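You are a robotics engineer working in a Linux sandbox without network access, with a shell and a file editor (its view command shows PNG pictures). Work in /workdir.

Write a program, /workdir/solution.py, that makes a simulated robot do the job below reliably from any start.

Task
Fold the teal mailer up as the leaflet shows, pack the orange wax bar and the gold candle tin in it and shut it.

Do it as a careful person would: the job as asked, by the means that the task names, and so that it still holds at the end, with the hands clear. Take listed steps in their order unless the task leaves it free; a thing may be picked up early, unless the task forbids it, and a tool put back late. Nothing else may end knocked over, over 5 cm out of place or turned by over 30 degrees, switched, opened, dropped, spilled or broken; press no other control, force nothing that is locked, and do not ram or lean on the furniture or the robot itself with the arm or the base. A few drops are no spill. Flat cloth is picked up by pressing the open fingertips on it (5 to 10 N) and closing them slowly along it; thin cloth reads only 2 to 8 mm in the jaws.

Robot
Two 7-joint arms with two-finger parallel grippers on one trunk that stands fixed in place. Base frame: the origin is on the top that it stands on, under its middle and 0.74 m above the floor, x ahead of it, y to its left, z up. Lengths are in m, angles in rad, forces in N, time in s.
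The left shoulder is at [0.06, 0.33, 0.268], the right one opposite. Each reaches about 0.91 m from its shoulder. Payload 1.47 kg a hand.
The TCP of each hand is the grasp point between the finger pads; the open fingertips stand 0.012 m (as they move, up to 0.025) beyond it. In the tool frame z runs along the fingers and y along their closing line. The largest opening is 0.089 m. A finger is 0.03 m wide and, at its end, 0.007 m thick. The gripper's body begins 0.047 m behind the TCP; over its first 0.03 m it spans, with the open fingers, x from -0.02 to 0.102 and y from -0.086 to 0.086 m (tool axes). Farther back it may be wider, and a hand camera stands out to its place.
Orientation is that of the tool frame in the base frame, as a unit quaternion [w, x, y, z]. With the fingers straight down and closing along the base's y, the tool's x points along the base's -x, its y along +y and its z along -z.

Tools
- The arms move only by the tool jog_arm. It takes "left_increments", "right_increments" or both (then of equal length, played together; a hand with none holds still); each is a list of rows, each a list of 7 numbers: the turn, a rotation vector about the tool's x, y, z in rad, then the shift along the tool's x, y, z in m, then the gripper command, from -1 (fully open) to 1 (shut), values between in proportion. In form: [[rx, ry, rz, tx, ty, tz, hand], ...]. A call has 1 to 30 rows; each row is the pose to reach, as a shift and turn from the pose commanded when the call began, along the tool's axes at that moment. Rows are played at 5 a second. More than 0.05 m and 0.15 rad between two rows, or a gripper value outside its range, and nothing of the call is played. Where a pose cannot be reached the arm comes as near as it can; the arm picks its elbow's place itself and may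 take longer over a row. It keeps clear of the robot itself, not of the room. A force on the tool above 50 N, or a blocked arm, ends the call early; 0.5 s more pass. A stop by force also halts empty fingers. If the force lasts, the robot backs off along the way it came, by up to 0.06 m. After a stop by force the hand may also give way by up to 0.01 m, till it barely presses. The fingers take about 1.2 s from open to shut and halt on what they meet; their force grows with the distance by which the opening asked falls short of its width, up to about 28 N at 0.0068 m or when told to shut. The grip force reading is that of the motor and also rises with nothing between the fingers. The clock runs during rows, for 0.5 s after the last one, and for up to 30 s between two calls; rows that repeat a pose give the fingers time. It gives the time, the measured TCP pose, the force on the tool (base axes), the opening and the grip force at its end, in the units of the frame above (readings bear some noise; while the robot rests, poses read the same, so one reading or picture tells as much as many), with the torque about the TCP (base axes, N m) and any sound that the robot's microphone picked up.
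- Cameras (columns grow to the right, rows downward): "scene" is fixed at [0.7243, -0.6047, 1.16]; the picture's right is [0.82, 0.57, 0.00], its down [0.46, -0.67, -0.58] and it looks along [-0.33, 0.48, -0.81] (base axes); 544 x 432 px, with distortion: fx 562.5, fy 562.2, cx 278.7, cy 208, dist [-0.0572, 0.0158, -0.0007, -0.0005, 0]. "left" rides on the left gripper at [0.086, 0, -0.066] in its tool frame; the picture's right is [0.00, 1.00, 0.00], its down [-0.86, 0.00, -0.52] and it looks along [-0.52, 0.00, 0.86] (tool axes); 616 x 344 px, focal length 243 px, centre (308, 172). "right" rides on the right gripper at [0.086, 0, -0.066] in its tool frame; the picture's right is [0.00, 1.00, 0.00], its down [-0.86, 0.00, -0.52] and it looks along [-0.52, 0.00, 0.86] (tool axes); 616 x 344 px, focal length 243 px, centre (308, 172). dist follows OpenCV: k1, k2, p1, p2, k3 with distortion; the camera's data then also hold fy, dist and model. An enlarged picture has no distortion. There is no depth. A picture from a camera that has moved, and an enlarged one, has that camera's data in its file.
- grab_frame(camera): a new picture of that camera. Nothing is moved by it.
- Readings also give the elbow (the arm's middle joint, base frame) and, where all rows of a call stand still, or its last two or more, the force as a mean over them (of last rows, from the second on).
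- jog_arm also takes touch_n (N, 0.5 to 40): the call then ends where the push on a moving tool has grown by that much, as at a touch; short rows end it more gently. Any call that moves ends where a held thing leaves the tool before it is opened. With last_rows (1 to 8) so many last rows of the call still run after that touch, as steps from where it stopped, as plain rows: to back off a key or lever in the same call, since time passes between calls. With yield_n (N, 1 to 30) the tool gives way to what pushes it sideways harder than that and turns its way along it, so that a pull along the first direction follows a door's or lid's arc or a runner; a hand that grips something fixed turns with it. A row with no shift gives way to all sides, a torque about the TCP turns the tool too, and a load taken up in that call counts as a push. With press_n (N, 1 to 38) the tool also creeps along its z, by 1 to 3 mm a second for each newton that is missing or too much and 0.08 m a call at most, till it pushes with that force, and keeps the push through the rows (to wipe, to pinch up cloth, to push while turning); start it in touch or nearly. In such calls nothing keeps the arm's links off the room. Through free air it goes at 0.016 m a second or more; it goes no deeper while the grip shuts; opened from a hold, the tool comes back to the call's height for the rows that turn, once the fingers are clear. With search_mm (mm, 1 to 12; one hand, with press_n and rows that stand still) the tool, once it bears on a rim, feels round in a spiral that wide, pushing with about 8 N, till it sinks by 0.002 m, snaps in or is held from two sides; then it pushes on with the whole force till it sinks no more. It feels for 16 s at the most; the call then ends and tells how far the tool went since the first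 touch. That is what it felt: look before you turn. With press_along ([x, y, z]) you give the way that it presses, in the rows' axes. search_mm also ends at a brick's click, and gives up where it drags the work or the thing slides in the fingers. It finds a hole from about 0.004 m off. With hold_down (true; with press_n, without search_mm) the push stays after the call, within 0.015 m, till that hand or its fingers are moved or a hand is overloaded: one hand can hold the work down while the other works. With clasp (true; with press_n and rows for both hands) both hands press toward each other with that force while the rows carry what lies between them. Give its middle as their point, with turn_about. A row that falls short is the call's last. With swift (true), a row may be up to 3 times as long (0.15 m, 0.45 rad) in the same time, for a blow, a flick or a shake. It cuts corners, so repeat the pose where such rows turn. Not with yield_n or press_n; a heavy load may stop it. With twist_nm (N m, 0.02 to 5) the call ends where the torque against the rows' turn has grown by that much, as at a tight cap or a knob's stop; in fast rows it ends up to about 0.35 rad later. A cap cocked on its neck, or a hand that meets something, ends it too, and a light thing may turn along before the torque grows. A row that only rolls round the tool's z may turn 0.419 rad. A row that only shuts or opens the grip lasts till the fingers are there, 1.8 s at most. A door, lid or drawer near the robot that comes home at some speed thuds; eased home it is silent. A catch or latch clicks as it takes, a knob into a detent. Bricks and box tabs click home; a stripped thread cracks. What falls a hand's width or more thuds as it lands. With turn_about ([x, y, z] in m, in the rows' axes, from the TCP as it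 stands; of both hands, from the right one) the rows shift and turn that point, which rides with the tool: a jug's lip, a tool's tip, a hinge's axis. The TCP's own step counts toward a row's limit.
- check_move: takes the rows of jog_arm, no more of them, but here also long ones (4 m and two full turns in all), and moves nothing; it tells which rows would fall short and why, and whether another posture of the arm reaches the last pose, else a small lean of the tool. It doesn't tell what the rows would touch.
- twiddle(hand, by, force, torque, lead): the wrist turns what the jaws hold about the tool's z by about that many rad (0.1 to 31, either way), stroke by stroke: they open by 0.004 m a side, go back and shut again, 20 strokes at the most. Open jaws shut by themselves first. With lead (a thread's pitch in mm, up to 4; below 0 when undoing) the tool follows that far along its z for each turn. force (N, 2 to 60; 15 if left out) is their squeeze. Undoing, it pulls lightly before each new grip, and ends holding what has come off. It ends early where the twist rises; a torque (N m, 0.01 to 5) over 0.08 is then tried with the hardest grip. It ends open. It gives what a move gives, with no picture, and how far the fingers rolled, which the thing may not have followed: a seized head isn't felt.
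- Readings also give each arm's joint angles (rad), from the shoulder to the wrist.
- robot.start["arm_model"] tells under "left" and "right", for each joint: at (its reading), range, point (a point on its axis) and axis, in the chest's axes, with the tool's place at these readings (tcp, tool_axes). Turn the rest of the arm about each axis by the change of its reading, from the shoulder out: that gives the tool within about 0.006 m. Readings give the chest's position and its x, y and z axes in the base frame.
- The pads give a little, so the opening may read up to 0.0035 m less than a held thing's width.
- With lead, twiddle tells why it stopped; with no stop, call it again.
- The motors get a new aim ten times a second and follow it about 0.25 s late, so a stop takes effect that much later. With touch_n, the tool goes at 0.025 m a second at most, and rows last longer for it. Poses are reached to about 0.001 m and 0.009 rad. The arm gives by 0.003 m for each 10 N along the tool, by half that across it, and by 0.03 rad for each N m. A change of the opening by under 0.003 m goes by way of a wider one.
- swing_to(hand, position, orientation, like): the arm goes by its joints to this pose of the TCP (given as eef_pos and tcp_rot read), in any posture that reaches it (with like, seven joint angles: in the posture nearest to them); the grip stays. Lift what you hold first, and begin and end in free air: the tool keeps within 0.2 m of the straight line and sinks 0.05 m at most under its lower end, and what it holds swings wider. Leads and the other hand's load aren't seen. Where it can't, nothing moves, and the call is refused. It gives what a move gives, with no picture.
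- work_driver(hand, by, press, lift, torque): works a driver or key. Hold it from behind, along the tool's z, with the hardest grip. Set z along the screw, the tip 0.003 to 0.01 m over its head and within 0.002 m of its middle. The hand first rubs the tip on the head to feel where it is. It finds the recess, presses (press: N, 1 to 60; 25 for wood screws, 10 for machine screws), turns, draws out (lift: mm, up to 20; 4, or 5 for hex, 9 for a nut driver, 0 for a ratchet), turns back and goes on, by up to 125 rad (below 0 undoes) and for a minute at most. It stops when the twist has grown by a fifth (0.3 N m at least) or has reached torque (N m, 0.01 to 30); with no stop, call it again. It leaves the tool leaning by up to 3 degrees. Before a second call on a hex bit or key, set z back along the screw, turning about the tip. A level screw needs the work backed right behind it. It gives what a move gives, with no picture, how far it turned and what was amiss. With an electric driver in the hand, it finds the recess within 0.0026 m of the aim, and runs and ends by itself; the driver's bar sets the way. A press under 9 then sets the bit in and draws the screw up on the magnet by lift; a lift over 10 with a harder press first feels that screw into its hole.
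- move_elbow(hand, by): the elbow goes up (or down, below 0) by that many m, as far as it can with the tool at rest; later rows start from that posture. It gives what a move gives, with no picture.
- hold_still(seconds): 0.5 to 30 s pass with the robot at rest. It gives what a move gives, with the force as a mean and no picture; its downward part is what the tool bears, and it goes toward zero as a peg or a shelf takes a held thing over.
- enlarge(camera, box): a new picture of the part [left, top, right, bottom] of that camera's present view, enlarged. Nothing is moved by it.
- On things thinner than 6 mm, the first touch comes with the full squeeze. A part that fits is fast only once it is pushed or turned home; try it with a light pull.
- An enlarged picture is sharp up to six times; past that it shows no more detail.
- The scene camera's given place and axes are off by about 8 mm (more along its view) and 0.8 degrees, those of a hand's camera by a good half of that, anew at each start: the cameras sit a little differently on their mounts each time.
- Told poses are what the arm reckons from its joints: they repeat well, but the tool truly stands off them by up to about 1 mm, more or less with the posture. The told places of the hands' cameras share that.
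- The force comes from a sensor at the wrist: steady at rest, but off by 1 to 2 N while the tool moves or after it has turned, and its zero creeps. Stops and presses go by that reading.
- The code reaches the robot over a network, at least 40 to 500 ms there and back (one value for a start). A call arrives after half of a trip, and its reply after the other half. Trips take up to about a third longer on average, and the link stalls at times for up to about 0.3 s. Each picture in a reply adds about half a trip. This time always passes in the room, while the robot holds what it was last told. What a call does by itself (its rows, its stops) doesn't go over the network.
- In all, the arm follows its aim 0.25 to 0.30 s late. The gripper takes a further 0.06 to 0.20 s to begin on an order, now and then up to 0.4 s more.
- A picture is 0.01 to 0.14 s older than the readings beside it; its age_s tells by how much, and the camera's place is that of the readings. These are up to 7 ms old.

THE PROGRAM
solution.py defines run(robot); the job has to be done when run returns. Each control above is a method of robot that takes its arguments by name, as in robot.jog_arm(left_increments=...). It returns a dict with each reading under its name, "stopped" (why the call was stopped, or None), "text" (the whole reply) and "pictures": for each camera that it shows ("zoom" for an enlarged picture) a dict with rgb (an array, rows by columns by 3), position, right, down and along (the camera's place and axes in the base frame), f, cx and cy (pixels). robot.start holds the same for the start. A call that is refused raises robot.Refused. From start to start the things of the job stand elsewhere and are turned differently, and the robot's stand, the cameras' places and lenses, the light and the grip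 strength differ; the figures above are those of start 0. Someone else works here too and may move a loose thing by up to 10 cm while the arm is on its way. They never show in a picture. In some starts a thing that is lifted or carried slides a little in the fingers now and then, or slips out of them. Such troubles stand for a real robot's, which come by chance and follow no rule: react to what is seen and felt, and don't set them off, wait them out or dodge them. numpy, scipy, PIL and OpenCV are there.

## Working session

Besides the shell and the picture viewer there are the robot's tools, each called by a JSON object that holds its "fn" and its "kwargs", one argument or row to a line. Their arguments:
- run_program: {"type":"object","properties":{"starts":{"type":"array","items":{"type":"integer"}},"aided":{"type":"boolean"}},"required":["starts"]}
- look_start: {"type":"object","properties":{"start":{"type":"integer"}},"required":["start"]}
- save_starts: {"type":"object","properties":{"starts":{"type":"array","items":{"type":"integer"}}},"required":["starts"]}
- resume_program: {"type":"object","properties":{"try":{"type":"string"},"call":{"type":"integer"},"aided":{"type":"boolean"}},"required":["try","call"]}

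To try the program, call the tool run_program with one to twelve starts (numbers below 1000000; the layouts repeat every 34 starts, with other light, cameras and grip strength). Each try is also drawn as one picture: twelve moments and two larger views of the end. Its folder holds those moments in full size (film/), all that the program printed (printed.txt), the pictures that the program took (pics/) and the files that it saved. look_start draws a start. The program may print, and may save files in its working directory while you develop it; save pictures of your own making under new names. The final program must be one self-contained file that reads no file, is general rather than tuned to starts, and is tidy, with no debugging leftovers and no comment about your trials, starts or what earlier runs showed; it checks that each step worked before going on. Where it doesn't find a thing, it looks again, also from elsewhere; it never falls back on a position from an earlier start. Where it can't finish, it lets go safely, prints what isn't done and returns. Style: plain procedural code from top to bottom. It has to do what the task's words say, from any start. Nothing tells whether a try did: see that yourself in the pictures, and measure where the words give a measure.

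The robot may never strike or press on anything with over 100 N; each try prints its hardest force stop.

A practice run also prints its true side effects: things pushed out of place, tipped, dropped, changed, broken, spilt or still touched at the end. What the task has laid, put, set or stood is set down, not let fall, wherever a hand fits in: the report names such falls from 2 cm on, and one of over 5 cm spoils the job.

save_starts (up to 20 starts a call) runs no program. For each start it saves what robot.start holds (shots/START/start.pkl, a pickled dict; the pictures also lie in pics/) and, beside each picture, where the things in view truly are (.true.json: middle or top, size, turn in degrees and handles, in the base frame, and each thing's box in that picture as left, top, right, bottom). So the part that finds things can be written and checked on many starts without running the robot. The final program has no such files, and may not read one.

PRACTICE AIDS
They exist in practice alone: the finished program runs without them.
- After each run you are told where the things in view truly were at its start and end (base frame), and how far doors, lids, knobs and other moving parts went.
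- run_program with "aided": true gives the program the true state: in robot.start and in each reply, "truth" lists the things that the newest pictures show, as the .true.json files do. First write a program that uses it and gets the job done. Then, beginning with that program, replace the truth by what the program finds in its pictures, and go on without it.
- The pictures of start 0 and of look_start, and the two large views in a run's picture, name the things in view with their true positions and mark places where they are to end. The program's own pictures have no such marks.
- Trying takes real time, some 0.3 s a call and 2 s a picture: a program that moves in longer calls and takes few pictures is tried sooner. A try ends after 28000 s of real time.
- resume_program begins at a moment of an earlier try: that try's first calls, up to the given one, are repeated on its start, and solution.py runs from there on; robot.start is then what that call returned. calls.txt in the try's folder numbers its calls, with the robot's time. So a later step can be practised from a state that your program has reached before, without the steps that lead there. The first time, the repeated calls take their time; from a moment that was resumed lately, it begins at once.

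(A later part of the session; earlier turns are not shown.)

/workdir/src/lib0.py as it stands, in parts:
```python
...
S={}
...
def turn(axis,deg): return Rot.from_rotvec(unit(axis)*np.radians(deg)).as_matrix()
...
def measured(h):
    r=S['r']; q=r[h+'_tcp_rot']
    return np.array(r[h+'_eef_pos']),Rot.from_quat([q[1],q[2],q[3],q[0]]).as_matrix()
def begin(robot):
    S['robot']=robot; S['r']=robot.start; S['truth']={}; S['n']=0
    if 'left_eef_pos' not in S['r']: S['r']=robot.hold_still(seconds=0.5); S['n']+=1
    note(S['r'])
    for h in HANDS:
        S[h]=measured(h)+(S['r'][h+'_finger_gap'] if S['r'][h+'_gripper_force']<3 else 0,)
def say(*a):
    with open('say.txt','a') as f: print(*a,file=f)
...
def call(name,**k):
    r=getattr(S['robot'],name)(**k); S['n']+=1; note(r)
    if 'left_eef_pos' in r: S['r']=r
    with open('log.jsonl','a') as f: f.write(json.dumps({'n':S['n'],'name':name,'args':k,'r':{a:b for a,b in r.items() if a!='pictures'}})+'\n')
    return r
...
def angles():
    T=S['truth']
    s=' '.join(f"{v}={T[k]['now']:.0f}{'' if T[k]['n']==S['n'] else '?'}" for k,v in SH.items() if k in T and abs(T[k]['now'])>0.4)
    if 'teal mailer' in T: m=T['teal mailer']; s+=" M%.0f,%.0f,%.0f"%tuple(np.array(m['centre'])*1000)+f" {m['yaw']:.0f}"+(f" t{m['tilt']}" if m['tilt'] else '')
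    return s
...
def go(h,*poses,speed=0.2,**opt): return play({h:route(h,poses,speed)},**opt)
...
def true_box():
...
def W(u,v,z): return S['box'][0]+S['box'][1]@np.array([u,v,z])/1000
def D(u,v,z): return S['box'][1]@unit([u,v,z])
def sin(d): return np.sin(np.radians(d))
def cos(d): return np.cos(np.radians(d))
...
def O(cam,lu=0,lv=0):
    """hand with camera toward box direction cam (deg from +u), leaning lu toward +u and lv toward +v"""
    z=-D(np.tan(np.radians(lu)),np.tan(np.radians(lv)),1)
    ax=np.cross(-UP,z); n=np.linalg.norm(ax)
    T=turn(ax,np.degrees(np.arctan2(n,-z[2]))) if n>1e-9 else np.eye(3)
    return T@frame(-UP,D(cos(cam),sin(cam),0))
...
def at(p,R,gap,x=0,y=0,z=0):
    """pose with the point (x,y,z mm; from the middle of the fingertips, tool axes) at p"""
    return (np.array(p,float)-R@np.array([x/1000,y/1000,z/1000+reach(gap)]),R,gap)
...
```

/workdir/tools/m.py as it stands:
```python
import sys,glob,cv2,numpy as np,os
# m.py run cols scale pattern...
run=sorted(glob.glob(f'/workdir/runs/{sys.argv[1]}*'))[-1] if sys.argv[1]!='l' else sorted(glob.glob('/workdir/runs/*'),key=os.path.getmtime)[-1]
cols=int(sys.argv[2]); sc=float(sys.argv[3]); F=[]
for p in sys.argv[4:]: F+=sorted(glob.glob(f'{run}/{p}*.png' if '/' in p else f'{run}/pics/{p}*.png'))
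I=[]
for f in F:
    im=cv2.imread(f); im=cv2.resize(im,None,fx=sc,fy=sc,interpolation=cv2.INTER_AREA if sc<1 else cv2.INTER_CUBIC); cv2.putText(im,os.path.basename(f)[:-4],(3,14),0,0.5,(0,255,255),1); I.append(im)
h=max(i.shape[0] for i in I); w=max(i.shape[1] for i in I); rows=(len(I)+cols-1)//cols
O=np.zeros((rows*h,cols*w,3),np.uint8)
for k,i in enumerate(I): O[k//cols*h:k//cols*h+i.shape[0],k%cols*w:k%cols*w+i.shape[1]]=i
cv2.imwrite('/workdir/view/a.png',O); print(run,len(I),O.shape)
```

View /workdir/start0/pics/000_scene.png

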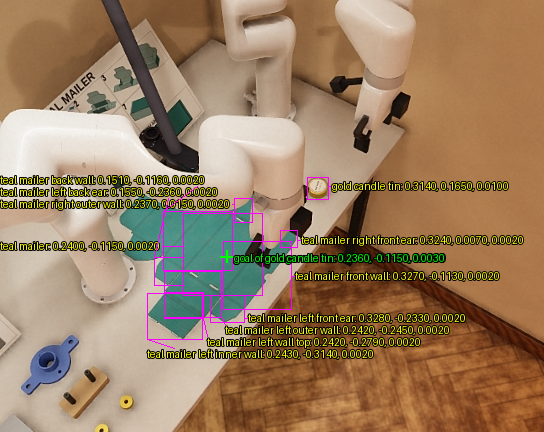

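```bash
cd /workdir && ls runs tools src shots/5 shots/5/* && cat tools/summ.py tools/rect.py && python tools/summ.py | head -50
```

```text
shots/5/start.pkl

runs:
002_start1
004_start18
005_start17
006_start5
007_start5
008_start5
009_start5
010_start5
011_start5
012_start5
013_start5
014_start5
015_start5
016_start5
017_start5
018_start5
019_start5

shots/5:
pics
start.pkl

shots/5/pics:
000_left.json
000_left.png
000_left.true.json
000_right.json
000_right.png
000_right.true.json
000_scene.json
000_scene.png
000_scene.true.json

src:
e1.py
e2.py
e3.py
e4.py
e5.py
e6.py
e7.py
e8.py
e9.py
lib0.py

tools:
m.py
parts.py
rect.py
s
summ.py
import json,pickle,glob,numpy as np,cv2
for s in range(34):
    T={}
    for c in ('scene','left','right'):
        for t in json.load(open(f'shots/{s}/pics/000_{c}.true.json'))['things']: T[t['name']]=t
    st=pickle.load(open(f'shots/{s}/start.pkl','rb'))
    print(s,end=' ')
    for n in T:
        if 'moves' not in T[n] and 'inside' not in n: print(n[:12],T[n].get('centre'),T[n].get('size'),T[n].get('yaw'),end=' | ')
    print()
    print('     ',st['left_eef_pos'],st['right_eef_pos'],st['pictures']['scene']['position'],st['pictures']['scene']['f'],st['pictures']['left']['f'], st['chest position'])
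ims=[pickle.load(open(f'shots/{s}/start.pkl','rb'))['pictures']['scene']['rgb'][:,:,::-1].copy() for s in range(34)]
for i,im in enumerate(ims): cv2.putText(im,str(i),(5,25),0,0.9,(0,255,255),2)
ims+= [ims[0]*0]*2
for k in range(4):
    cv2.imwrite(f'view/starts{k}.png',np.vstack([np.hstack(ims[k*9+r*3:k*9+r*3+3]) for r in range(3)]))
import sys,pickle; sys.path.insert(0,'src')
from lib0 import *
I=[]
for s in range(34):
    st=pickle.load(open(f'shots/{s}/start.pkl','rb'))
    res=0.005
    X,Y=np.meshgrid(np.arange(-0.45,0.65,res),np.arange(-0.6,0.85,res),indexing='ij')
    P=np.stack([X,Y,0*X],-1).reshape(-1,3)
    out=np.zeros(X.shape+(3,),np.uint8)
    for c in ('right','left','scene'):
        cam=st['pictures'][c]; uv=project(cam,P).reshape(X.shape+(2,)).astype(np.float32)
        im=cv2.remap(cam['rgb'][:,:,::-1],uv[...,0],uv[...,1],cv2.INTER_LINEAR)
        ok=(im.sum(2)>0)&(((P-cam['position'])@cam['along'])>0).reshape(X.shape); out[ok]=im[ok]
    for x in (0,0.2,0.4): out[int((x+0.45)/res),::3]=(255,0,0)
    for y in (-0.33,0,0.33,0.5,0.6): out[::3,int((y+0.6)/res)]=(255,0,0)
    cv2.putText(out,str(s),(5,20),0,0.7,(0,255,255),2); I.append(out)
I+=[I[0]*0]*2
cv2.imwrite('view/a.png',np.vstack([np.hstack(I[k*6:k*6+6]) for k in range(6)]))
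0 teal mailer [0.24, -0.115, 0.002] [0.196, 0.113, 0.003] 91.0 | gold candle  [0.314, 0.165, 0.01] [0.054, 0.054, 0.02] 108.0 | 
      [0.4329, 0.1646, 0.2958] [0.4286, -0.1746, 0.3049] [ 0.7243 -0.6047  1.16  ] 562.5 242.6 [-0.0001, 0.0001, 0.2679]
1 teal mailer [0.181, -0.077, 0.002] [0.196, 0.113, 0.003] 122.0 | orange wax b [0.212, 0.272, 0.009] [0.09, 0.042, 0.017] -130.0 | gold candle  [0.284, 0.117, 0.01] [0.054, 0.054, 0.02] -51.0 | 
      [0.3935, 0.2433, 0.2895] [0.3802, -0.0939, 0.2995] [ 0.7109 -0.5002  0.6176] 473.7 242.6 [-0.0, 0.0002, 0.2682]
2 teal mailer [0.217, -0.103, 0.002] [0.196, 0.113, 0.003] 83.0 | orange wax b [0.299, 0.221, 0.009] [0.09, 0.042, 0.017] -103.0 | 
      [0.4525, 0.3735, 0.3206] [0.3828, -0.0821, 0.2838] [ 0.548  -0.4276  0.8715] 452.6 242.6 [0.0, 0.0001, 0.268]
3 teal mailer [0.203, -0.082, 0.002] [0.196, 0.113, 0.003] 89.0 | orange wax b [0.259, 0.335, 0.009] [0.09, 0.042, 0.017] -96.0 | gold candle  [0.138, 0.22, 0.01] [0.054, 0.054, 0.02] 99.0 | 
      [0.3889, 0.3469, 0.2983] [0.5329, -0.0975, 0.2392] [0.3811 0.0689 1.0703] 453.1 242.6 [-0.0, 0.0001, 0.2681]
4 teal mailer [0.262, -0.079, 0.002] [0.196, 0.113, 0.003] 94.0 | orange wax b [0.176, 0.265, 0.009] [0.09, 0.042, 0.017] -58.0 | gold candle  [0.28, 0.234, 0.01] [0.054, 0.054, 0.02] 70.0 | 
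      [0.363, 0.2869, 0.3196] [0.38, -0.0961, 0.3217] [ 0.9758 -1.5618  1.4021] 562.5 242.6 [0.0, 0.0001, 0.2679]
5 teal mailer [0.247, -0.039, 0.002] [0.196, 0.113, 0.003] 86.0 | orange wax b [0.118, 0.197, 0.009] [0.09, 0.042, 0.017] -126.0 | gold candle  [0.239, 0.288, 0.01] [0.054, 0.054, 0.02] 115.0 | 
      [0.4166, 0.3342, 0.3412] [0.4561, -0.0787, 0.2547] [0.406  0.1927 0.9795] 370.3 242.6 [0.0001, -0.0, 0.268]
6 teal mailer [0.23, -0.027, 0.002] [0.196, 0.113, 0.003] 98.0 | orange wax b [0.055, 0.193, 0.009] [0.09, 0.042, 0.017] -69.0 | 
      [0.3834, 0.3723, 0.3329] [0.5357, -0.0225, 0.2756] [-0.1012  0.0272  0.7762] 300.3 242.6 [-0.0002, 0.0001, 0.268]
7 teal mailer [0.202, -0.067, 0.002] [0.196, 0.113, 0.003] 68.0 | orange wax b [0.062, 0.224, 0.009] [0.09, 0.042, 0.017] -45.0 | gold candle  [0.222, 0.341, 0.01] [0.054, 0.054, 0.02] 115.0 | 
      [0.3561, 0.2958, 0.3248] [0.4624, -0.0128, 0.2693] [ 0.5686 -0.5195  0.6721] 496.1 242.6 [-0.0001, -0.0001, 0.2681]
8 teal mailer [0.225, -0.05, 0.002] [0.196, 0.113, 0.003] 82.0 | orange wax b [0.365, 0.164, 0.009] [0.09, 0.042, 0.017] -101.0 | gold candle  [0.23, 0.331, 0.01] [0.054, 0.054, 0.02] -83.0 | 
      [0.4028, 0.3508, 0.2614] [0.3906, -0.0304, 0.3026] [ 0.7388 -1.2924  1.0523] 562.5 242.6 [0.0, 0.0, 0.268]
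9 teal mailer [0.214, -0.101, 0.002] [0.196, 0.113, 0.003] 92.0 | orange wax b [0.116, 0.17, 0.009] [0.09, 0.042, 0.017] 42.0 | gold candle  [0.242, 0.221, 0.01] [0.054, 0.054, 0.02] 159.0 | 
      [0.4231, 0.1874, 0.2895] [0.4517, -0.0999, 0.2718] [ 0.3039 -0.0575  1.0021] 542.1 242.6 [-0.0, 0.0001, 0.2679]
10 teal mailer [0.263, -0.04, 0.002] [0.196, 0.113, 0.003] 102.0 | orange wax b [0.346, 0.266, 0.009] [0.09, 0.042, 0.017] 85.0 | gold candle  [0.101, 0.129, 0.01] [0.054, 0.054, 0.02] -174.0 | 
      [0.3856, 0.2558, 0.2874] [0.4583, -0.0628, 0.2738] [0.3282 0.203  1.0305] 368.2 242.6 [-0.0001, 0.0, 0.268]
11 teal mailer [0.166, -0.048, 0.002] [0.196, 0.113, 0.003] 104.0 | orange wax b [0.221, 0.314, 0.009] [0.09, 0.042, 0.017] -111.0 | gold candle  [0.005, 0.158, 0.01] [0.054, 0.054, 0.02] -2.0 | 
      [0.4198, 0.3908, 0.2801] [0.4607, 0.0437, 0.2729] [0.2915 0.0379 1.0632] 468.9 242.6 [-0.0002, 0.0002, 0.268]
12 teal mailer [0.238, -0.053, 0.002] [0.196, 0.113, 0.003] 94.0 | orange wax b [0.292, 0.266, 0.009] [0.09, 0.042, 0.017] 115.0 | gold candle  [0.103, 0.135, 0.01] [0.054, 0.054, 0.02] 157.0 | 
      [0.4458, 0.3418, 0.2753] [0.3791, -0.0977, 0.2967] [0.3157 0.1243 1.0295] 342.2 242.6 [0.0001, 0.0, 0.268]
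13 teal mailer [0.182, -0.13, 0.002] [0.196, 0.113, 0.003] 60.0 | orange wax b [0.078, 0.227, 0.009] [0.09, 0.042, 0.017] -34.0 | gold candle  [0.229, 0.197, 0.01] [0.054, 0.054, 0.02] 6.0 | 
      [0.4117, 0.2115, 0.2992] [0.3572, -0.1606, 0.3342] [0.4084 0.1316 0.9911] 363.6 242.6 [-0.0001, 0.0, 0.2681]
14 teal mailer [0.183, -0.141, 0.002] [0.196, 0.113, 0.003] 102.0 | orange wax b [0.199, 0.263, 0.009] [0.09, 0.042, 0.017] 49.0 | gold candle  [0.305, 0.139, 0.01] [0.054, 0.054, 0.02] 160.0 | 
      [0.3606, 0.1523, 0.3365] [0.4095, -0.2154, 0.3162] [ 0.3717 -0.0083  1.0258] 368.7 242.6 [0.0002, 0.0, 0.268]
15 teal mailer [0.287, -0.12, 0.002] [0.196, 0.113, 0.003] 108.0 | orange wax b [0.076, 0.148, 0.009] [0.09, 0.042, 0.017] -159.0 | gold candle  [0.297, 0.297, 0.01] [0.054, 0.054, 0.02] 71.0 | 
      [0.3637, 0.145, 0.3355] [0.4432, -0.1361, 0.2627] [-0.0932  0.0143  0.7792] 262.0 242.6 [-0.0003, 0.0001, 0.2682]
16 teal mailer [0.179, -0.06, 0.002] [0.196, 0.113, 0.003] 65.0 | orange wax b [0.237, 0.28, 0.009] [0.09, 0.042, 0.017] -28.0 | gold candle  [0.297, 0.18, 0.01] [0.054, 0.054, 0.02] 146.0 | 
      [0.5179, 0.4146, 0.3043] [0.5485, -0.0545, 0.2622] [-0.1014  0.0226  0.7747] 295.8 242.6 [-0.0, -0.0001, 0.2682]
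17 teal mailer [0.291, -0.129, 0.002] [0.196, 0.113, 0.003] 93.0 | orange wax b [0.157, 0.147, 0.009] [0.09, 0.042, 0.017] -35.0 | gold candle  [0.177, 0.261, 0.01] [0.054, 0.054, 0.02] 143.0 | 
      [0.4369, 0.154, 0.2395] [0.4421, -0.1366, 0.2794] [0.331  0.0209 1.0044] 398.8 242.6 [0.0001, 0.0001, 0.2678]
18 teal mailer [0.134, 0.065, 0.002] [0.196, 0.113, 0.003] -101.0 | orange wax b [0.194, -0.212, 0.009] [0.09, 0.042, 0.017] -125.0 | gold candle  [0.185, -0.38, 0.01] [0.054, 0.054, 0.02] -60.0 | leaflet [0.523, -0.025, 0.133] [0.42, 0.193, 0.265] -89.0 | 
      [0.4626, -0.0104, 0.3214] [0.2683, -0.3771, 0.24] [-0.0713  0.0743  0.986 ] 436.9 242.6 [-0.0001, -0.0001, 0.2681]
19 teal mailer [0.12, -0.143, 0.002] [0.196, 0.113, 0.003] 86.0 | orange wax b [0.078, 0.135, 0.009] [0.09, 0.042, 0.017] -4.0 | gold candle  [0.173, 0.179, 0.01] [0.054, 0.054, 0.02] -96.0 | thumb nut [0.193, -0.515, 0.008] [0.027, 0.027, 0.015] -90.0 | vent pipe [0.108, -0.522, 0.039] [0.012, 0.012, 0.053] -90.0 | 
      [0.387, 0.0605, 0.3199] [0.4102, -0.316, 0.2539] [ 0.6723 -0.6671  0.4592] 442.6 242.6 [-0.0001, -0.0001, 0.2681]
20 teal mailer [0.211, -0.128, 0.002] [0.196, 0.113, 0.003] 100.0 | orange wax b [0.185, 0.208, 0.009] [0.09, 0.042, 0.017] -46.0 | gold candle  [0.331, 0.281, 0.01] [0.054, 0.054, 0.02] 90.0 | 
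      [0.4086, 0.2172, 0.3067] [0.3631, -0.1462, 0.3168] [0.3768 0.1578 1.0447] 348.3 242.6 [-0.0001, -0.0, 0.2678]
21 teal mailer [0.205, -0.096, 0.002] [0.196, 0.113, 0.003] 82.0 | orange wax b [0.3, 0.2, 0.009] [0.09, 0.042, 0.017] -83.0 | gold candle  [0.097, 0.196, 0.01] [0.054, 0.054, 0.02] -45.0 | 
      [0.3986, 0.2353, 0.2712] [0.379, -0.0994, 0.321] [ 0.7969 -0.9604  0.762 ] 562.5 242.6 [0.0001, -0.0001, 0.268]
22 teal mailer [0.209, -0.142, 0.002] [0.196, 0.113, 0.003] 77.0 | orange wax b [0.145, 0.141, 0.009] [0.09, 0.042, 0.017] -72.0 | gold candle  [0.324, 0.323, 0.01] [0.054, 0.054, 0.02] -133.0 | 
      [0.4165, 0.2016, 0.3057] [0.438, -0.1501, 0.2917] [0.3979 0.0968 1.082 ] 329.2 242.6 [0.0, -0.0001, 0.2683]
23 teal mailer [0.233, -0.142, 0.002] [0.196, 0.113, 0.003] 118.0 | orange wax b [0.233, 0.194, 0.009] [0.09, 0.042, 0.017] -3.0 | gold candle  [0.283, 0.277, 0.01] [0.054, 0.054, 0.02] 53.0 | 
      [0.4254, 0.1825, 0.2834] [0.4376, -0.1516, 0.2719] [ 1.2474 -1.4304  1.4342] 562.5 242.6 [-0.0, 0.0001, 0.2679]
24 teal mailer [0.213, -0.022, 0.002] [0.196, 0.113, 0.003] 66.0 | orange wax b [0.218, 0.345, 0.009] [0.09, 0.042, 0.017] 177.0 | gold candle  [0.204, 0.224, 0.01] [0.054, 0.054, 0.02] 43.0 | 
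      [0.3642, 0.3903, 0.3415] [0.463, 0.0077, 0.2819] [0.446  0.1292 1.0065] 460.6 242.6 [0.0, 0.0001, 0.2679]Exception ignored on flushing sys.stdout:
BrokenPipeError: [Errno 32] Broken pipe
```

```bash
cd /workdir && ls runs/019* runs/019*/* | head -50; cat shots/5/pics/000_scene.true.json 2>/dev/null | head -c 3500
```

```text
runs/019_start5/calls.txt
runs/019_start5/film.png
runs/019_start5/log.jsonl
runs/019_start5/printed.txt
runs/019_start5/say.txt
runs/019_start5/solution.py

runs/019_start5:
calls.txt
film
film.png
log.jsonl
printed.txt
say.txt
solution.py

runs/019_start5/film:
00_39s.png
01_53s.png
02_58s.png
03_70s.png
04_82s.png
05_89s.png
06_109s.png
07_116s.png
08_132s.png
09_151s.png
10_160s.png
11_181s.png
{"time_s": 0.0, "things": [{"name": "teal mailer", "centre": [0.247, -0.039, 0.002], "size": [0.196, 0.113, 0.003], "yaw": 86.0, "tilt": 0, "foot_top_z": [0.0, 0.003], "box": [217, 166, 295, 244]}, {"name": "orange wax bar", "centre": [0.118, 0.197, 0.009], "size": [0.09, 0.042, 0.017], "yaw": -126.0, "tilt": 0, "foot_top_z": [0.0, 0.017], "box": [340, 211, 364, 246]}, {"name": "teal mailer inside", "top": [0.243, -0.039, 0.003], "size": [0.152, 0.086], "yaw": 86.0}, {"name": "gold candle tin", "centre": [0.239, 0.288, 0.01], "size": [0.054, 0.054, 0.02], "yaw": 115.0, "tilt": 0, "foot_top_z": [0.0, 0.021], "box": [337, 274, 360, 296]}, {"name": "teal mailer front wall", "centre": [0.335, -0.045, 0.002], "moves": "turns", "axis": [-0.07, -1.0, 0.0], "pivot": [0.304, -0.043, 0.002], "now": 0.0, "shut_open": [90.0, 0.0], "box": [200, 192, 264, 259]}, {"name": "teal mailer left front ear", "centre": [0.326, -0.165, 0.002], "handles": [[0.321, -0.184, 0.002]], "moves": "turns", "axis": [-1.0, 0.07, 0.0], "pivot": [0.33, -0.14, 0.002], "now": -0.0, "shut_open":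 [90.0, 0.0], "box": [194, 180, 217, 206]}, {"name": "teal mailer right front ear", "centre": [0.342, 0.075, 0.002], "handles": [[0.339, 0.094, 0.002]], "moves": "turns", "axis": [1.0, -0.07, 0.0], "pivot": [0.342, 0.05, 0.002], "now": -0.0, "shut_open": [90.0, 0.0], "box": [247, 244, 275, 269]}, {"name": "teal mailer left outer wall", "centre": [0.239, -0.169, 0.002], "moves": "turns", "axis": [-1.0, 0.07, 0.0], "pivot": [0.241, -0.137, 0.002], "now": 0.0, "shut_open": [90.0, 0.0], "box": [202, 150, 248, 192]}, {"name": "teal mailer left wall top", "centre": [0.236, -0.204, 0.002], "moves": "turns", "axis": [-1.0, 0.07, 0.0], "pivot": [0.237, -0.2, 0.002], "now": 0.0, "shut_open": [90.0, 0.0], "box": [202, 149, 232, 174]}, {"name": "teal mailer right outer wall", "centre": [0.256, 0.09, 0.002], "moves": "turns", "axis": [1.0, -0.07, 0.0], "pivot": [0.254, 0.059, 0.002], "now": -0.0, "shut_open": [90.0, 0.0], "box": [265, 216, 312, 262]}, {"name": "teal mailer left inner wall", "centre": [0.234, -0.238, 0.002], "handles": [[0.233, -0.261, 0.002]], "moves": "turns", "axis": [-1.0, 0.07, 0.0], "pivot": [0.236, -0.207, 0.002], "now": 0.0, "shut_open": [90.0, 0.0], "box": [189, 135, 230, 173]}, {"name": "teal mailer right wall top", "centre": [0.258, 0.125, 0.002], "moves": "turns", "axis": [1.0, -0.07, 0.0], "pivot": [0.258, 0.122, 0.002], "now": 0.0, "shut_open": [90.0, 0.0], "box": [281, 234, 313, 262]}, {"name": "teal mailer back wall", "centre": [0.159, -0.034, 0.002], "moves": "turns", "axis": [0.07, 1.0, 0.0], "pivot": [0.191, -0.036, 0.002], "now": -0.0, "shut_open": [90.0, 0.0], "box": [248, 153, 312, 215]}, {"name": "teal mailer right inner wall", "centre": [0.26, 0.159, 0.002], "handles": [[0.262, 0.183, 0.002]], "moves": "turns", "axis": [1.0, -0.07, 0.0], "pivot":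 [0.258, 0.128, 0.002], "now": 0.0, "shut_open": [90.0, 0.0], "box": [283, 236, 327, 278]}, {"name": "teal mailer left back ear", "centre": [0.153, -0.153, 0.002], "handles": [[0.156, -0.173, 0.002]], "moves": "turns", "axis": [-1.0, 0.07, 0.0], "pivot": [0.153, -0.128, 0.002], "now": 0.0, "shut_open": [90.0, 0.0], "box": [238, 144, 265, 166]}, {"name": "teal mailer right back ear", "centre": [0.169, 0.086, 0.002], "handles": [[0.174, 0.105, 0.002]], "moves": "turns", "axis": [1.0, -0.07, 0.0], "pivot": [0.165, 0.061, 0.002], "now": 0.0, "shut_open": [90.0, 0.0], "box": [296, 201, 319, 227]}]}
```

View /workdir/runs/019_start5/film.png

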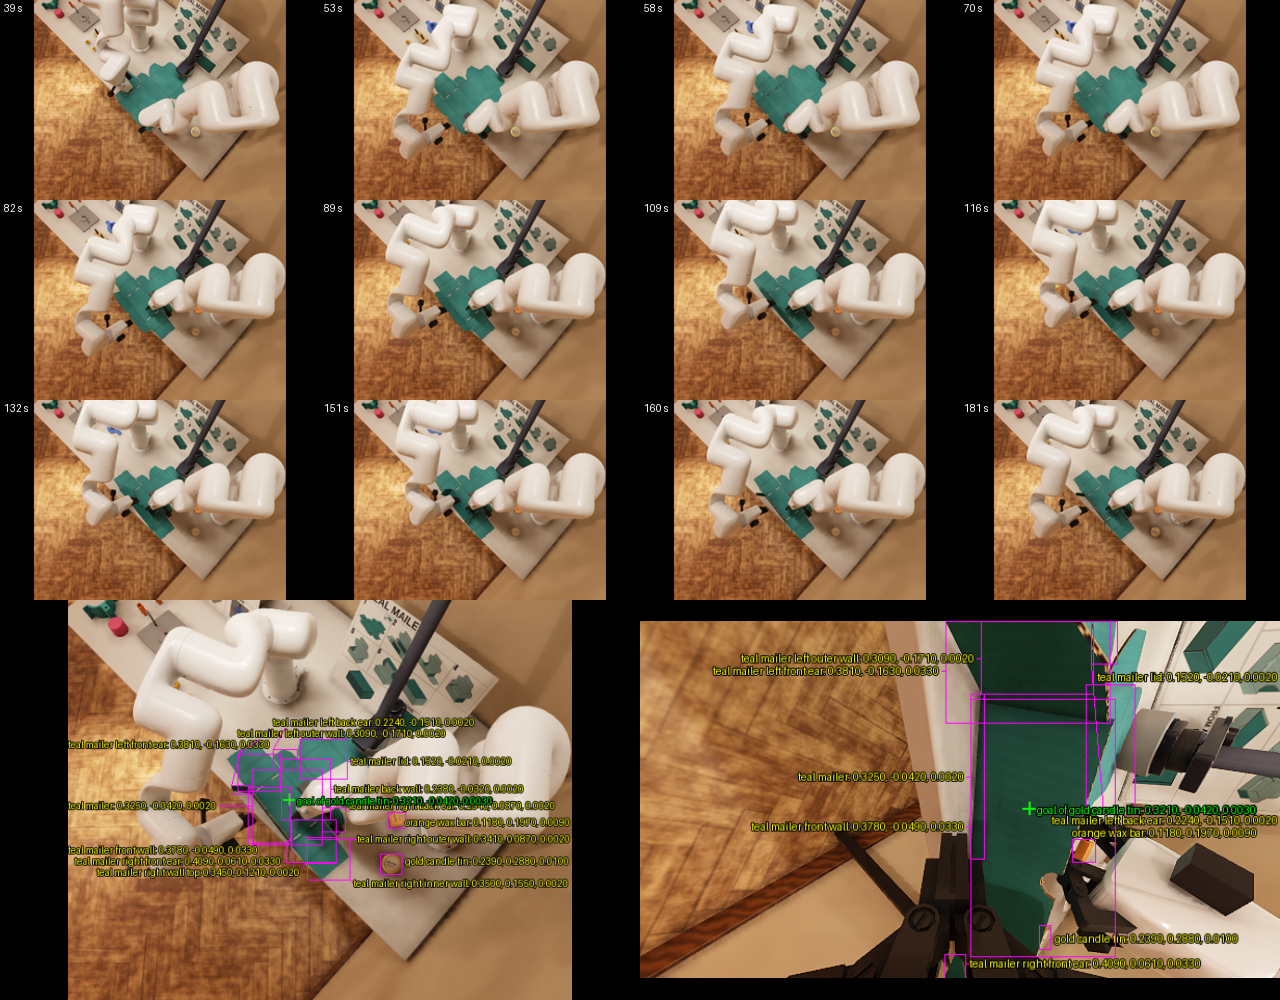

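```bash
cd /workdir && python tools/rect.py; ls view; cat runs/019_start5/printed.txt | tail -20
```

```text
a.png
starts0.png
starts1.png
starts2.png
starts3.png
```

View /workdir/view/a.png

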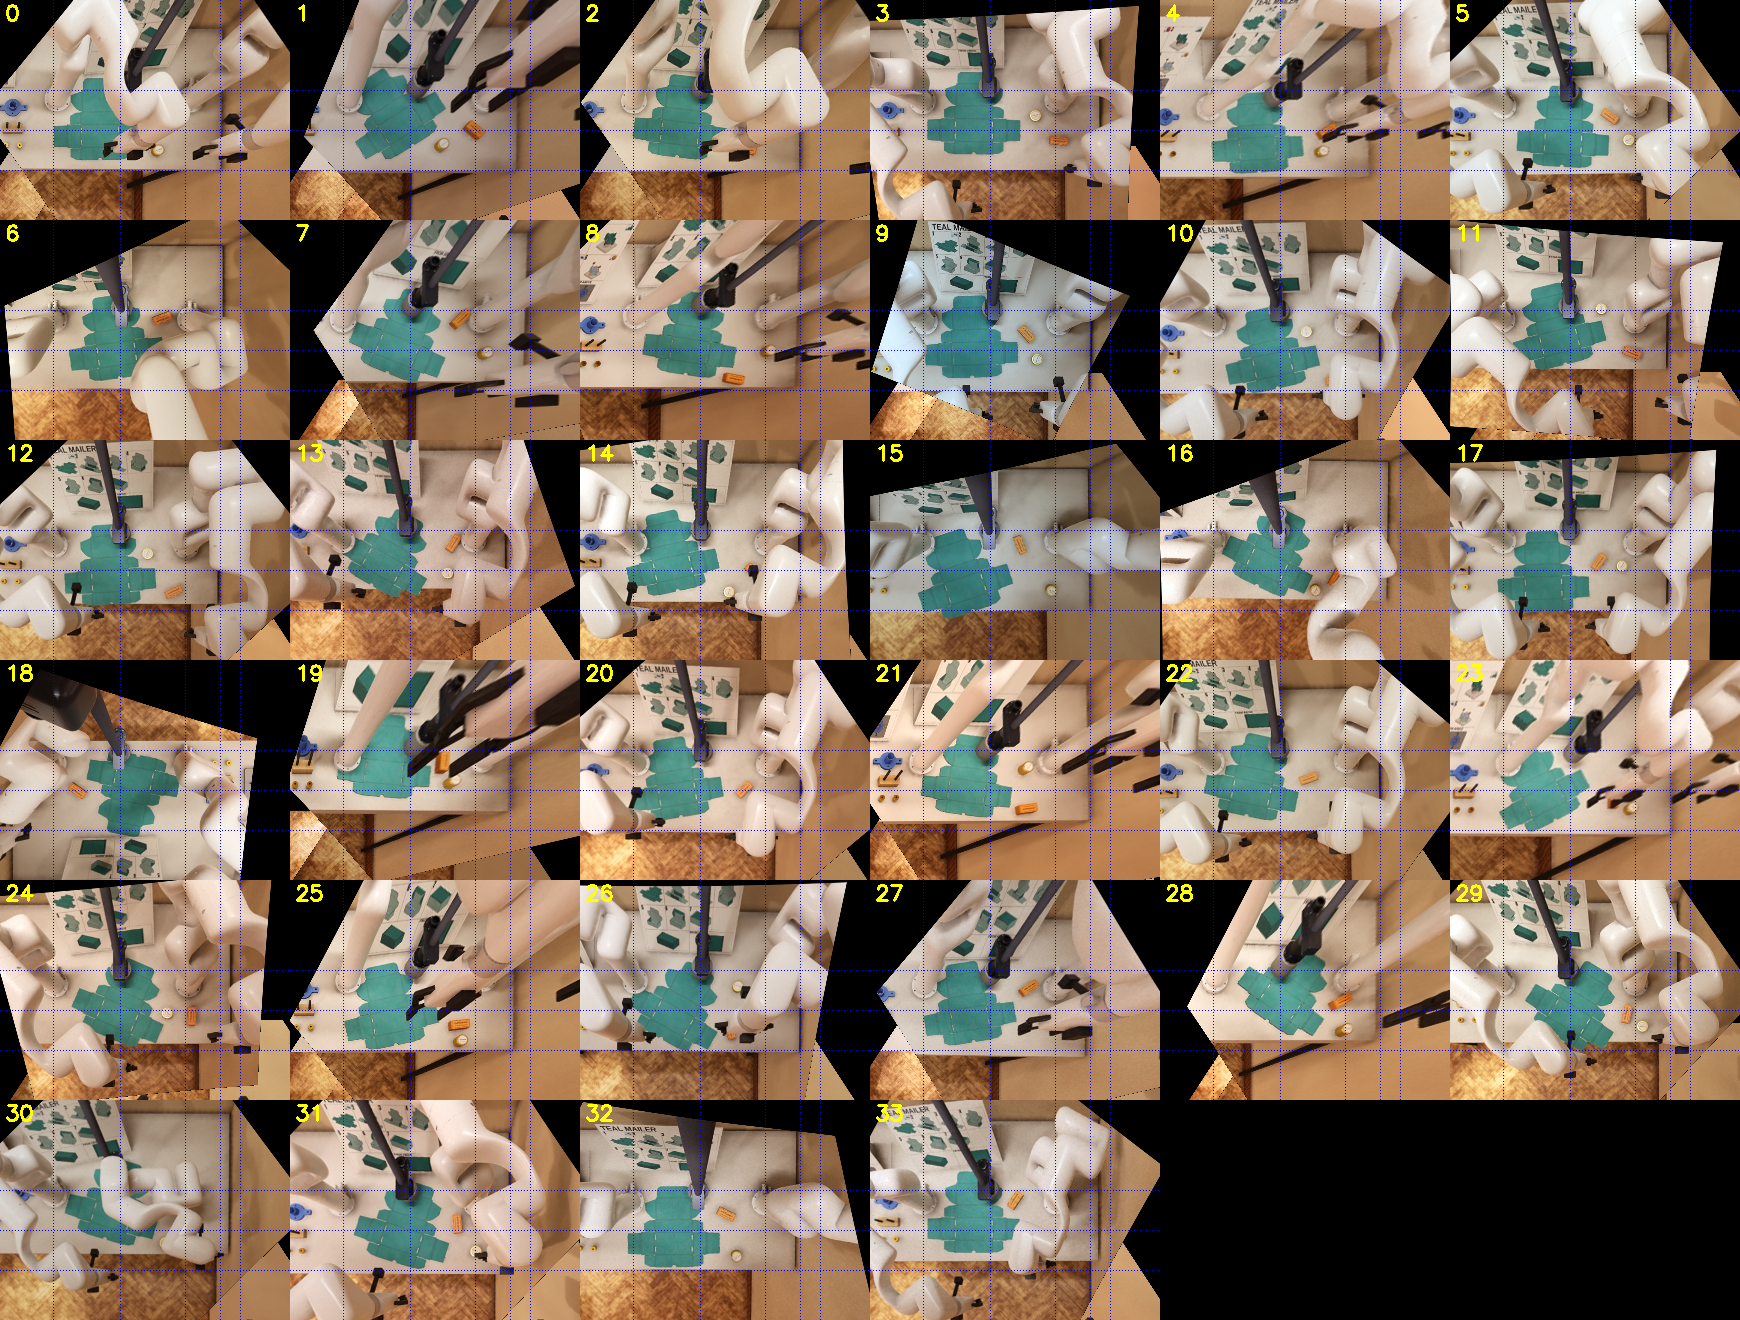

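```bash
cd /workdir && tools/s 250; python tools/m.py l 3 1.0 film/06 film/07 film/08 film/09 film/10 film/11
```

```text
/workdir/runs/019_start5
01:06:53
1 78.3  l e(3.1 2.4 -7.0) Fl(-0.2 0.4 -0.6) Fr(1.3 -1.1 -0.5) | F=40 rfe=1 rbe=1 lt=1 rt=1 rw=1 M326,-40,2 84  
2 80.2  l e(0.5 -0.5 0.3) Fl(-0.1 1.0 -0.8) Fr(1.2 -0.9 -0.6) | F=40 rfe=1 rbe=1 lt=1? rt=1 rw=1 M326,-40,2 84  
3 82.2  l e(-0.1 -2.0 8.1) g62.0 Fl(5.1 4.2 20.4) Fr(1.2 -0.7 -0.7) | F=40 rfe=1 rbe=1 lt=1? rt=1 rw=1 M327,-40,2 84  
4 86.5  r e(-0.5 -1.5 1.3) Fl(5.6 4.2 20.6) Fr(0.7 -5.1 -1.7) | F=100 B=2 rfe=1 rbe=1 lt=1 rt=1 rw=1 M327,-40,3 84 t1  
5 88.9  r e(-0.5 0.0 -0.0) Fl(4.9 4.5 20.6) Fr(1.1 -0.7 -0.6) | F=51 rfe=1 rbe=1 lt=1? rt=1 rw=1 M327,-40,2 84  
6 92.2  r e(-0.2 -1.3 1.2) Fl(4.9 4.0 20.5) Fr(2.0 -4.5 -0.8) | F=101 rfe=1 rbe=1 lt=1 rt=1 rw=1 M327,-41,2 84  
F=102 rfe=1 rbe=1 lt=1 rt=1 rw=1 M327,-41,2 84
8 105.2  r e(-0.4 0.1 0.3) Fl(4.6 4.3 20.1) Fr(1.0 -0.8 -0.3) | F=59 rfe=1 rbe=1 lt=1? rt=1 rw=1 M327,-41,2 84  
9 109.1  r e(-0.2 -1.7 1.6) Fl(4.1 4.4 20.0) Fr(1.4 -3.5 0.9) | F=116 rfe=1 rbe=1 lt=1 rt=1 rw=1 M327,-41,2 84  
10 111.6  r e(-0.1 0.2 0.5) Fl(3.8 4.5 19.8) Fr(1.0 -0.3 -0.7) | F=63 rfe=1 rbe=1 lt=1? rt=1 rw=1 M327,-41,2 84  
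11 116.1  r e(-0.0 -1.6 1.1) Fl(3.8 4.5 19.6) Fr(0.5 -4.2 -0.3) | F=133 rbe=1 lt=1 rt=1 rw=1 M327,-41,2 84  
12 119.0  r e(-0.1 -0.5 0.5) Fl(3.9 4.4 19.7) Fr(1.1 -0.4 -0.3) | F=70 rbe=1 lt=1? rt=1 rw=1 M327,-41,2 84  
13 124.1  r e(-0.8 -7.7 3.3) Fl(3.6 4.8 19.6) Fr(0.1 -11.0 2.5) | F=140 lfe=-9 rfe=-9 rbe=1 lt=1 rt=1 rw=1 M326,-42,2 83  
14 127.2  r e(0.8 7.5 -3.6) Fl(3.8 5.0 19.6) Fr(1.3 -0.7 -0.8) | F=77 lfe=-2 rfe=-2 rbe=1 lt=1? rt=1 rw=1 M325,-42,2 83  
15 132.4  r e(0.0 -6.5 2.6) Fl(3.4 5.2 19.9) Fr(1.2 -10.9 2.9) | F=141 lfe=-11 rfe=-11 rbe=1 lt=1 rt=1 rw=1 M325,-42,2 83  
16 135.5  r e(0.5 -0.2 -0.0) Fl(3.6 4.9 19.8) Fr(1.1 -0.8 -0.8) | F=79 lfe=-2 rfe=-2 rbe=1 lt=1? rt=1 rw=1 M325,-42,2 83  
17 141.2  r e(0.0 -8.9 8.7) Fl(3.4 5.1 19.5) Fr(-2.3 -11.2 16.6) | F=148 lfe=-28 rfe=-28 rbe=1 lt=1 rt=1 rw=1 M325,-42,2 83  
18 144.7  r e(0.6 8.9 -10.1) Fl(3.3 4.9 19.7) Fr(0.8 -0.6 -0.6) | F=84 lfe=-24 rfe=-24 rbe=1 lt=1? rt=1 rw=1 M325,-42,2 83  
19 150.9  r e(-0.1 -3.4 8.1) Fl(3.0 5.1 19.5) Fr(-4.2 -3.6 18.7) | F=161 lfe=-76 rfe=-76 rbe=1 lt=1 rt=1 rw=1 M325,-42,2 83  
F=161 lfe=-78 rfe=-78 rbe=1 lt=1 rt=1 rw=1 M325,-42,2 83
21 160.3  r e(-0.0 3.7 -7.2) Fl(2.9 4.8 19.9) Fr(1.1 -1.1 -0.3) | F=96 lfe=-44 rfe=-44 rbe=1 lt=1? rt=0 rw=1 M325,-42,2 83  
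F=96 lfe=-43 rfe=-43 rbe=1 lt=1? rt=0 rw=1 M325,-42,2 83
/workdir/runs/019_start5 6 (800, 1920, 3)
```

View /workdir/view/a.png

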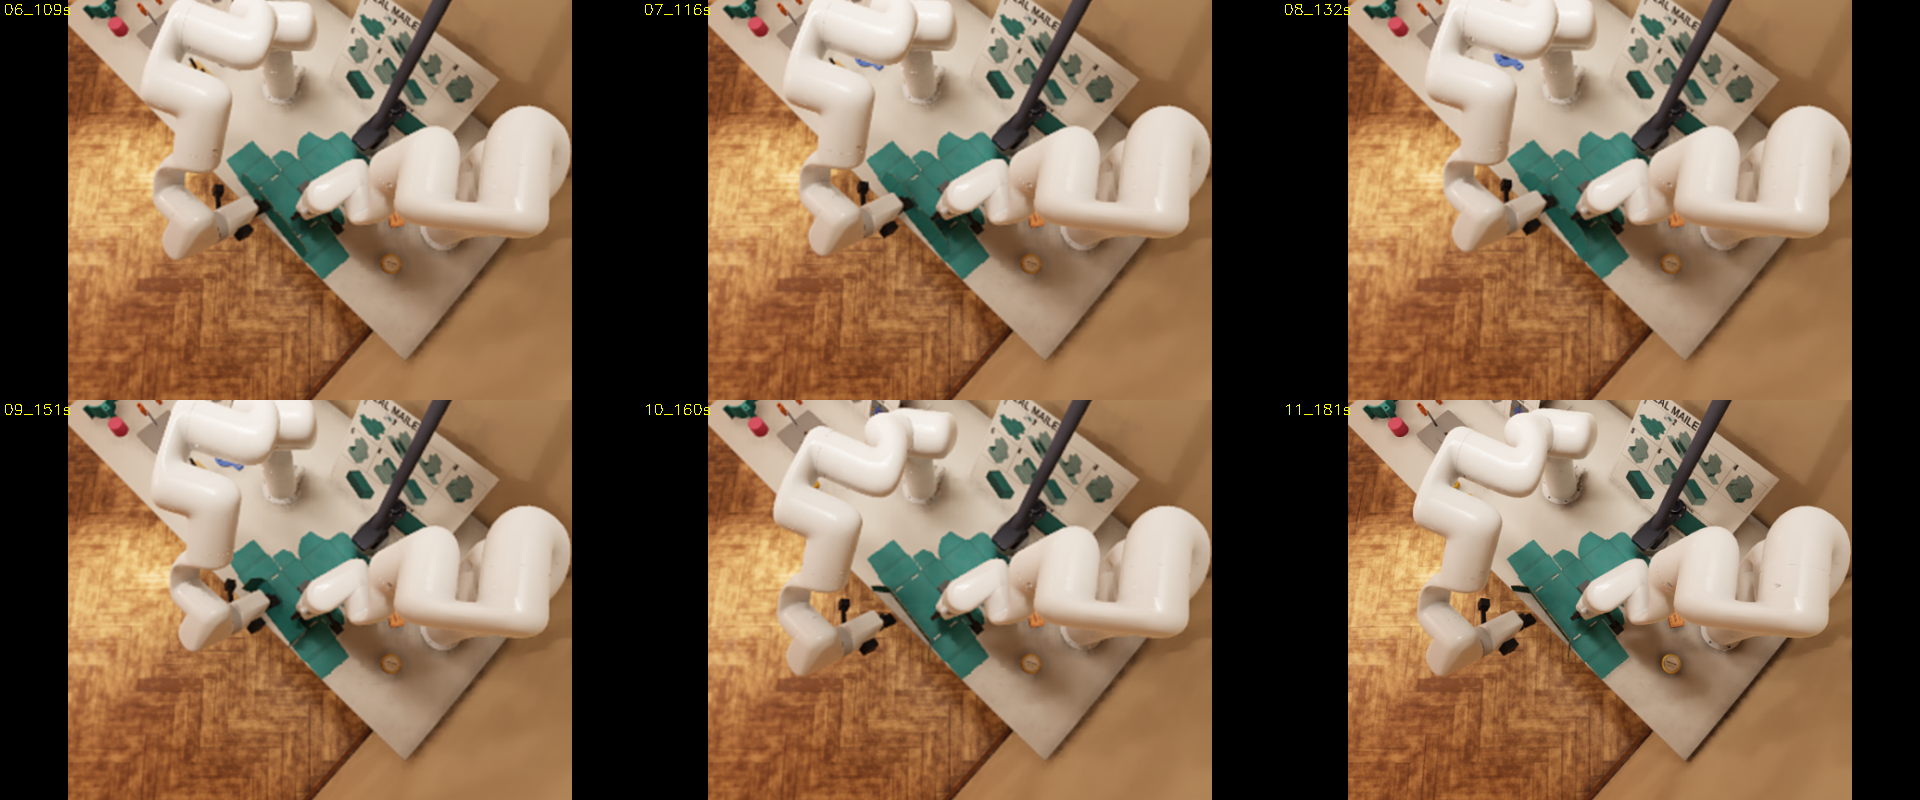

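```bash
cd /workdir && cut -c1-110 runs/019_start5/calls.txt | head -50; cat > src/e10.py <<'EOF'
def run(robot):
    begin(robot); true_box()
    go('left',at(W(130,-25,22),O(0,12),0.0,15)); S['left']=measured('left')+(0,)
    go('left',*[at(W(55,65,12),O(0,12),0.06,15)]*4)
    go('left',at(W(55,65,-6),O(0,12),0.06,15),speed=0.03); true_box()
    U,V=D(1,0,0),D(0,1,0)
    def Rr(lean): return turn(U,lean)@O(-180)
    def E(a,r,u=0): return W(u-30,-56.5-r*cos(a)-1.5*sin(a),1.5+r*sin(a)-1.5*cos(a))
    def push(a):
        if a<45: return at(E(a,62.5),Rr(45),0,0,7,-14)
        return at(E(a,48.5),Rr(45),0,0,7)
    a0=35
    for top,w in ((110,20),(110,30),(110,60),(110,120)):
        go('right',*[push(a) for a in range(a0,top+1,5)],speed=0.1)
        for k in range(0,w,10 if w<50 else 30):
            r=call('hold_still',seconds=10 if w<50 else 30); say(angles(),r['right_force'])
        a0=45
        go('right',*[push(a) for a in range(top,a0-1,-10)],push(a0),speed=0.1)
    r=call('hold_still',seconds=20); say(angles(),r['right_force'])
EOF
cat src/lib0.py src/e10.py > solution.py
```

```text
1 1.6 s jog_arm
2 6.1 s swing_to
3 9.6 s swing_to
4 11.3 s jog_arm
5 14.1 s jog_arm
6 15.3 s jog_arm
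7 18.6 s jog_arm
8 20.6 s jog_arm
9 24.6 s jog_arm
10 25.8 s jog_arm
11 29.5 s jog_arm
12 32.9 s jog_arm
13 34.4 s jog_arm
14 35.7 s jog_arm
15 37.2 s jog_arm
16 38.9 s jog_arm
17 40.0 s jog_arm
18 42.6 s jog_arm
19 44.1 s jog_arm
20 47.4 s jog_arm
21 48.9 s jog_arm
22 52.9 s jog_arm
23 54.6 s jog_arm
24 55.9 s jog_arm
25 58.0 s jog_arm
26 59.7 s jog_arm
27 62.5 s jog_arm
28 64.4 s jog_arm
29 67.7 s jog_arm
30 70.0 s jog_arm
31 74.5 s jog_arm
32 77.2 s jog_arm
33 78.3 s jog_arm
34 80.2 s jog_arm
35 82.2 s jog_arm
36 86.5 s jog_arm
37 88.9 s jog_arm
38 92.2 s jog_arm
39 102.8 s hold_still
40 105.2 s jog_arm
41 109.1 s jog_arm
42 111.6 s jog_arm
43 116.1 s jog_arm
44 119.0 s jog_arm
45 124.1 s jog_arm
46 127.2 s jog_arm
47 132.4 s jog_arm
48 135.5 s jog_arm
49 141.2 s jog_arm
50 144.7 s jog_arm
```

{"fn": "resume_program", "kwargs": {
  "try": "019_start5",
  "call": 32,
  "aided": true
}}

```text
start 5: the program ran to its end; ended at 365 s after 23 calls; force stops 0; side effects: post box is still touched; post box back is still touched; picture: runs/020_start5/film.png
truly, at the start (base frame, m): teal mailer middle [0.247, -0.039, 0.002], turned 86.0 degrees; orange wax bar middle [0.118, 0.197, 0.009], turned -126.0 degrees; teal mailer inside top [0.243, -0.039, 0.003], turned 86.0 degrees; gold candle tin middle [0.239, 0.288, 0.01], turned 115.0 degrees; teal mailer front wall middle [0.335, -0.045, 0.002], turned to 0.0 degrees (shut 90.0, open 0.0); teal mailer left front ear middle [0.326, -0.165, 0.002], turned to -0.0 degrees (shut 90.0, open 0.0); teal mailer right front ear middle [0.342, 0.075, 0.002], turned to -0.0 degrees (shut 90.0, open 0.0); teal mailer left outer wall middle [0.239, -0.169, 0.002], turned to 0.0 degrees (shut 90.0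, open 0.0); teal mailer left wall top middle [0.236, -0.204, 0.002], turned to 0.0 degrees (shut 90.0, open 0.0); teal mailer right outer wall middle [0.256, 0.09, 0.002], turned to -0.0 degrees (shut 90.0, open 0.0); teal mailer left inner wall middle [0.234, -0.238, 0.002], turned to 0.0 degrees (shut 90.0, open 0.0); teal mailer right wall top middle [0.258, 0.125, 0.002], turned to 0.0 degrees (shut 90.0, open 0.0); teal mailer back wall middle [0.159, -0.034, 0.002], turned to -0.0 degrees (shut 90.0, open 0.0); teal mailer right inner wall middle [0.26, 0.159, 0.002], turned to 0.0 degrees (shut 90.0, open 0.0); teal mailer left back ear middle [0.153, -0.153, 0.002], turned to 0.0 degrees (shut 90.0, open 0.0); teal mailer right back ear middle [0.169, 0.086, 0.002], turned to 0.0 degrees (shut 90.0, open 0.0)
truly, at the end (base frame, m): teal mailer middle [0.326, -0.041, 0.002], turned 84.0 degrees; orange wax bar middle [0.118, 0.197, 0.009], turned -126.0 degrees; teal mailer inside top [0.322, -0.041, 0.003], turned 84.0 degrees; gold candle tin middle [0.239, 0.288, 0.01], turned 115.0 degrees; teal mailer front wall middle [0.397, -0.049, 0.029], turned to 62.9 degrees (shut 90.0, open 0.0); teal mailer back wall middle [0.239, -0.031, 0.002], turned to -0.0 degrees (shut 90.0, open 0.0); teal mailer right back ear middle [0.254, 0.088, 0.002], turned to 1.0 degrees (shut 90.0, open 0.0); teal mailer left front ear middle [0.383, -0.168, 0.028], turned to 0.1 degrees (shut 90.0, open 0.0); teal mailer right outer wall middle [0.341, 0.088, 0.002], turned to 0.1 degrees (shut 90.0, open 0.0); teal mailer lid middle [0.153, -0.022, 0.002], turned to 0.0 degrees (shut 90.0, open 0.0); teal mailer right lid wing middle [0.165, 0.088, 0.002], turned to 1.0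 degrees (shut 90.0, open 0.0); teal mailer right wall top middle [0.345, 0.123, 0.002], turned to 0.4 degrees (shut 90.0, open 0.0); teal mailer right front ear middle [0.409, 0.07, 0.029], turned to 1.0 degrees (shut 90.0, open 0.0); teal mailer left outer wall middle [0.312, -0.17, 0.002], turned to -0.0 degrees (shut 90.0, open 0.0); teal mailer left back ear middle [0.227, -0.151, 0.002], turned to 0.1 degrees (shut 90.0, open 0.0); teal mailer right inner wall middle [0.349, 0.157, 0.002], turned to -0.0 degrees (shut 90.0, open 0.0)
truly, parts that move: teal mailer front wall turns from 90 (shut) to 0 (open) degrees: 0 at the start, 0 to 107.4 on the way, 62.9 at the end; teal mailer left front ear turns from 90 (shut) to 0 (open) degrees: -0 at the start, -0 to 0.1 on the way, 0.1 at the end; teal mailer right front ear turns from 90 (shut) to 0 (open) degrees: -0 at the start, -0 to 1.3 on the way, 1 at the end; teal mailer left outer wall turns from 90 (shut) to 0 (open) degrees: 0 at the start, 0 to 0 on the way, -0 at the end; teal mailer left wall top turns from 90 (shut) to 0 (open) degrees: 0 at the start, 0 to 0.8 on the way, 0.6 at the end; teal mailer right outer wall turns from 90 (shut) to 0 (open) degrees: -0 at the start, -0 to 0.3 on the way, 0.1 at the end; teal mailer left inner wall turns from 90 (shut) to 0 (open) degrees: 0 at the start, 0 to 0 on the way, 0 at the end; teal mailer right wall top turns from 90 (shut) to 0 (open) degrees: 0 at the start, 0 to 0.6 on the way, 0.4 at the end
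```

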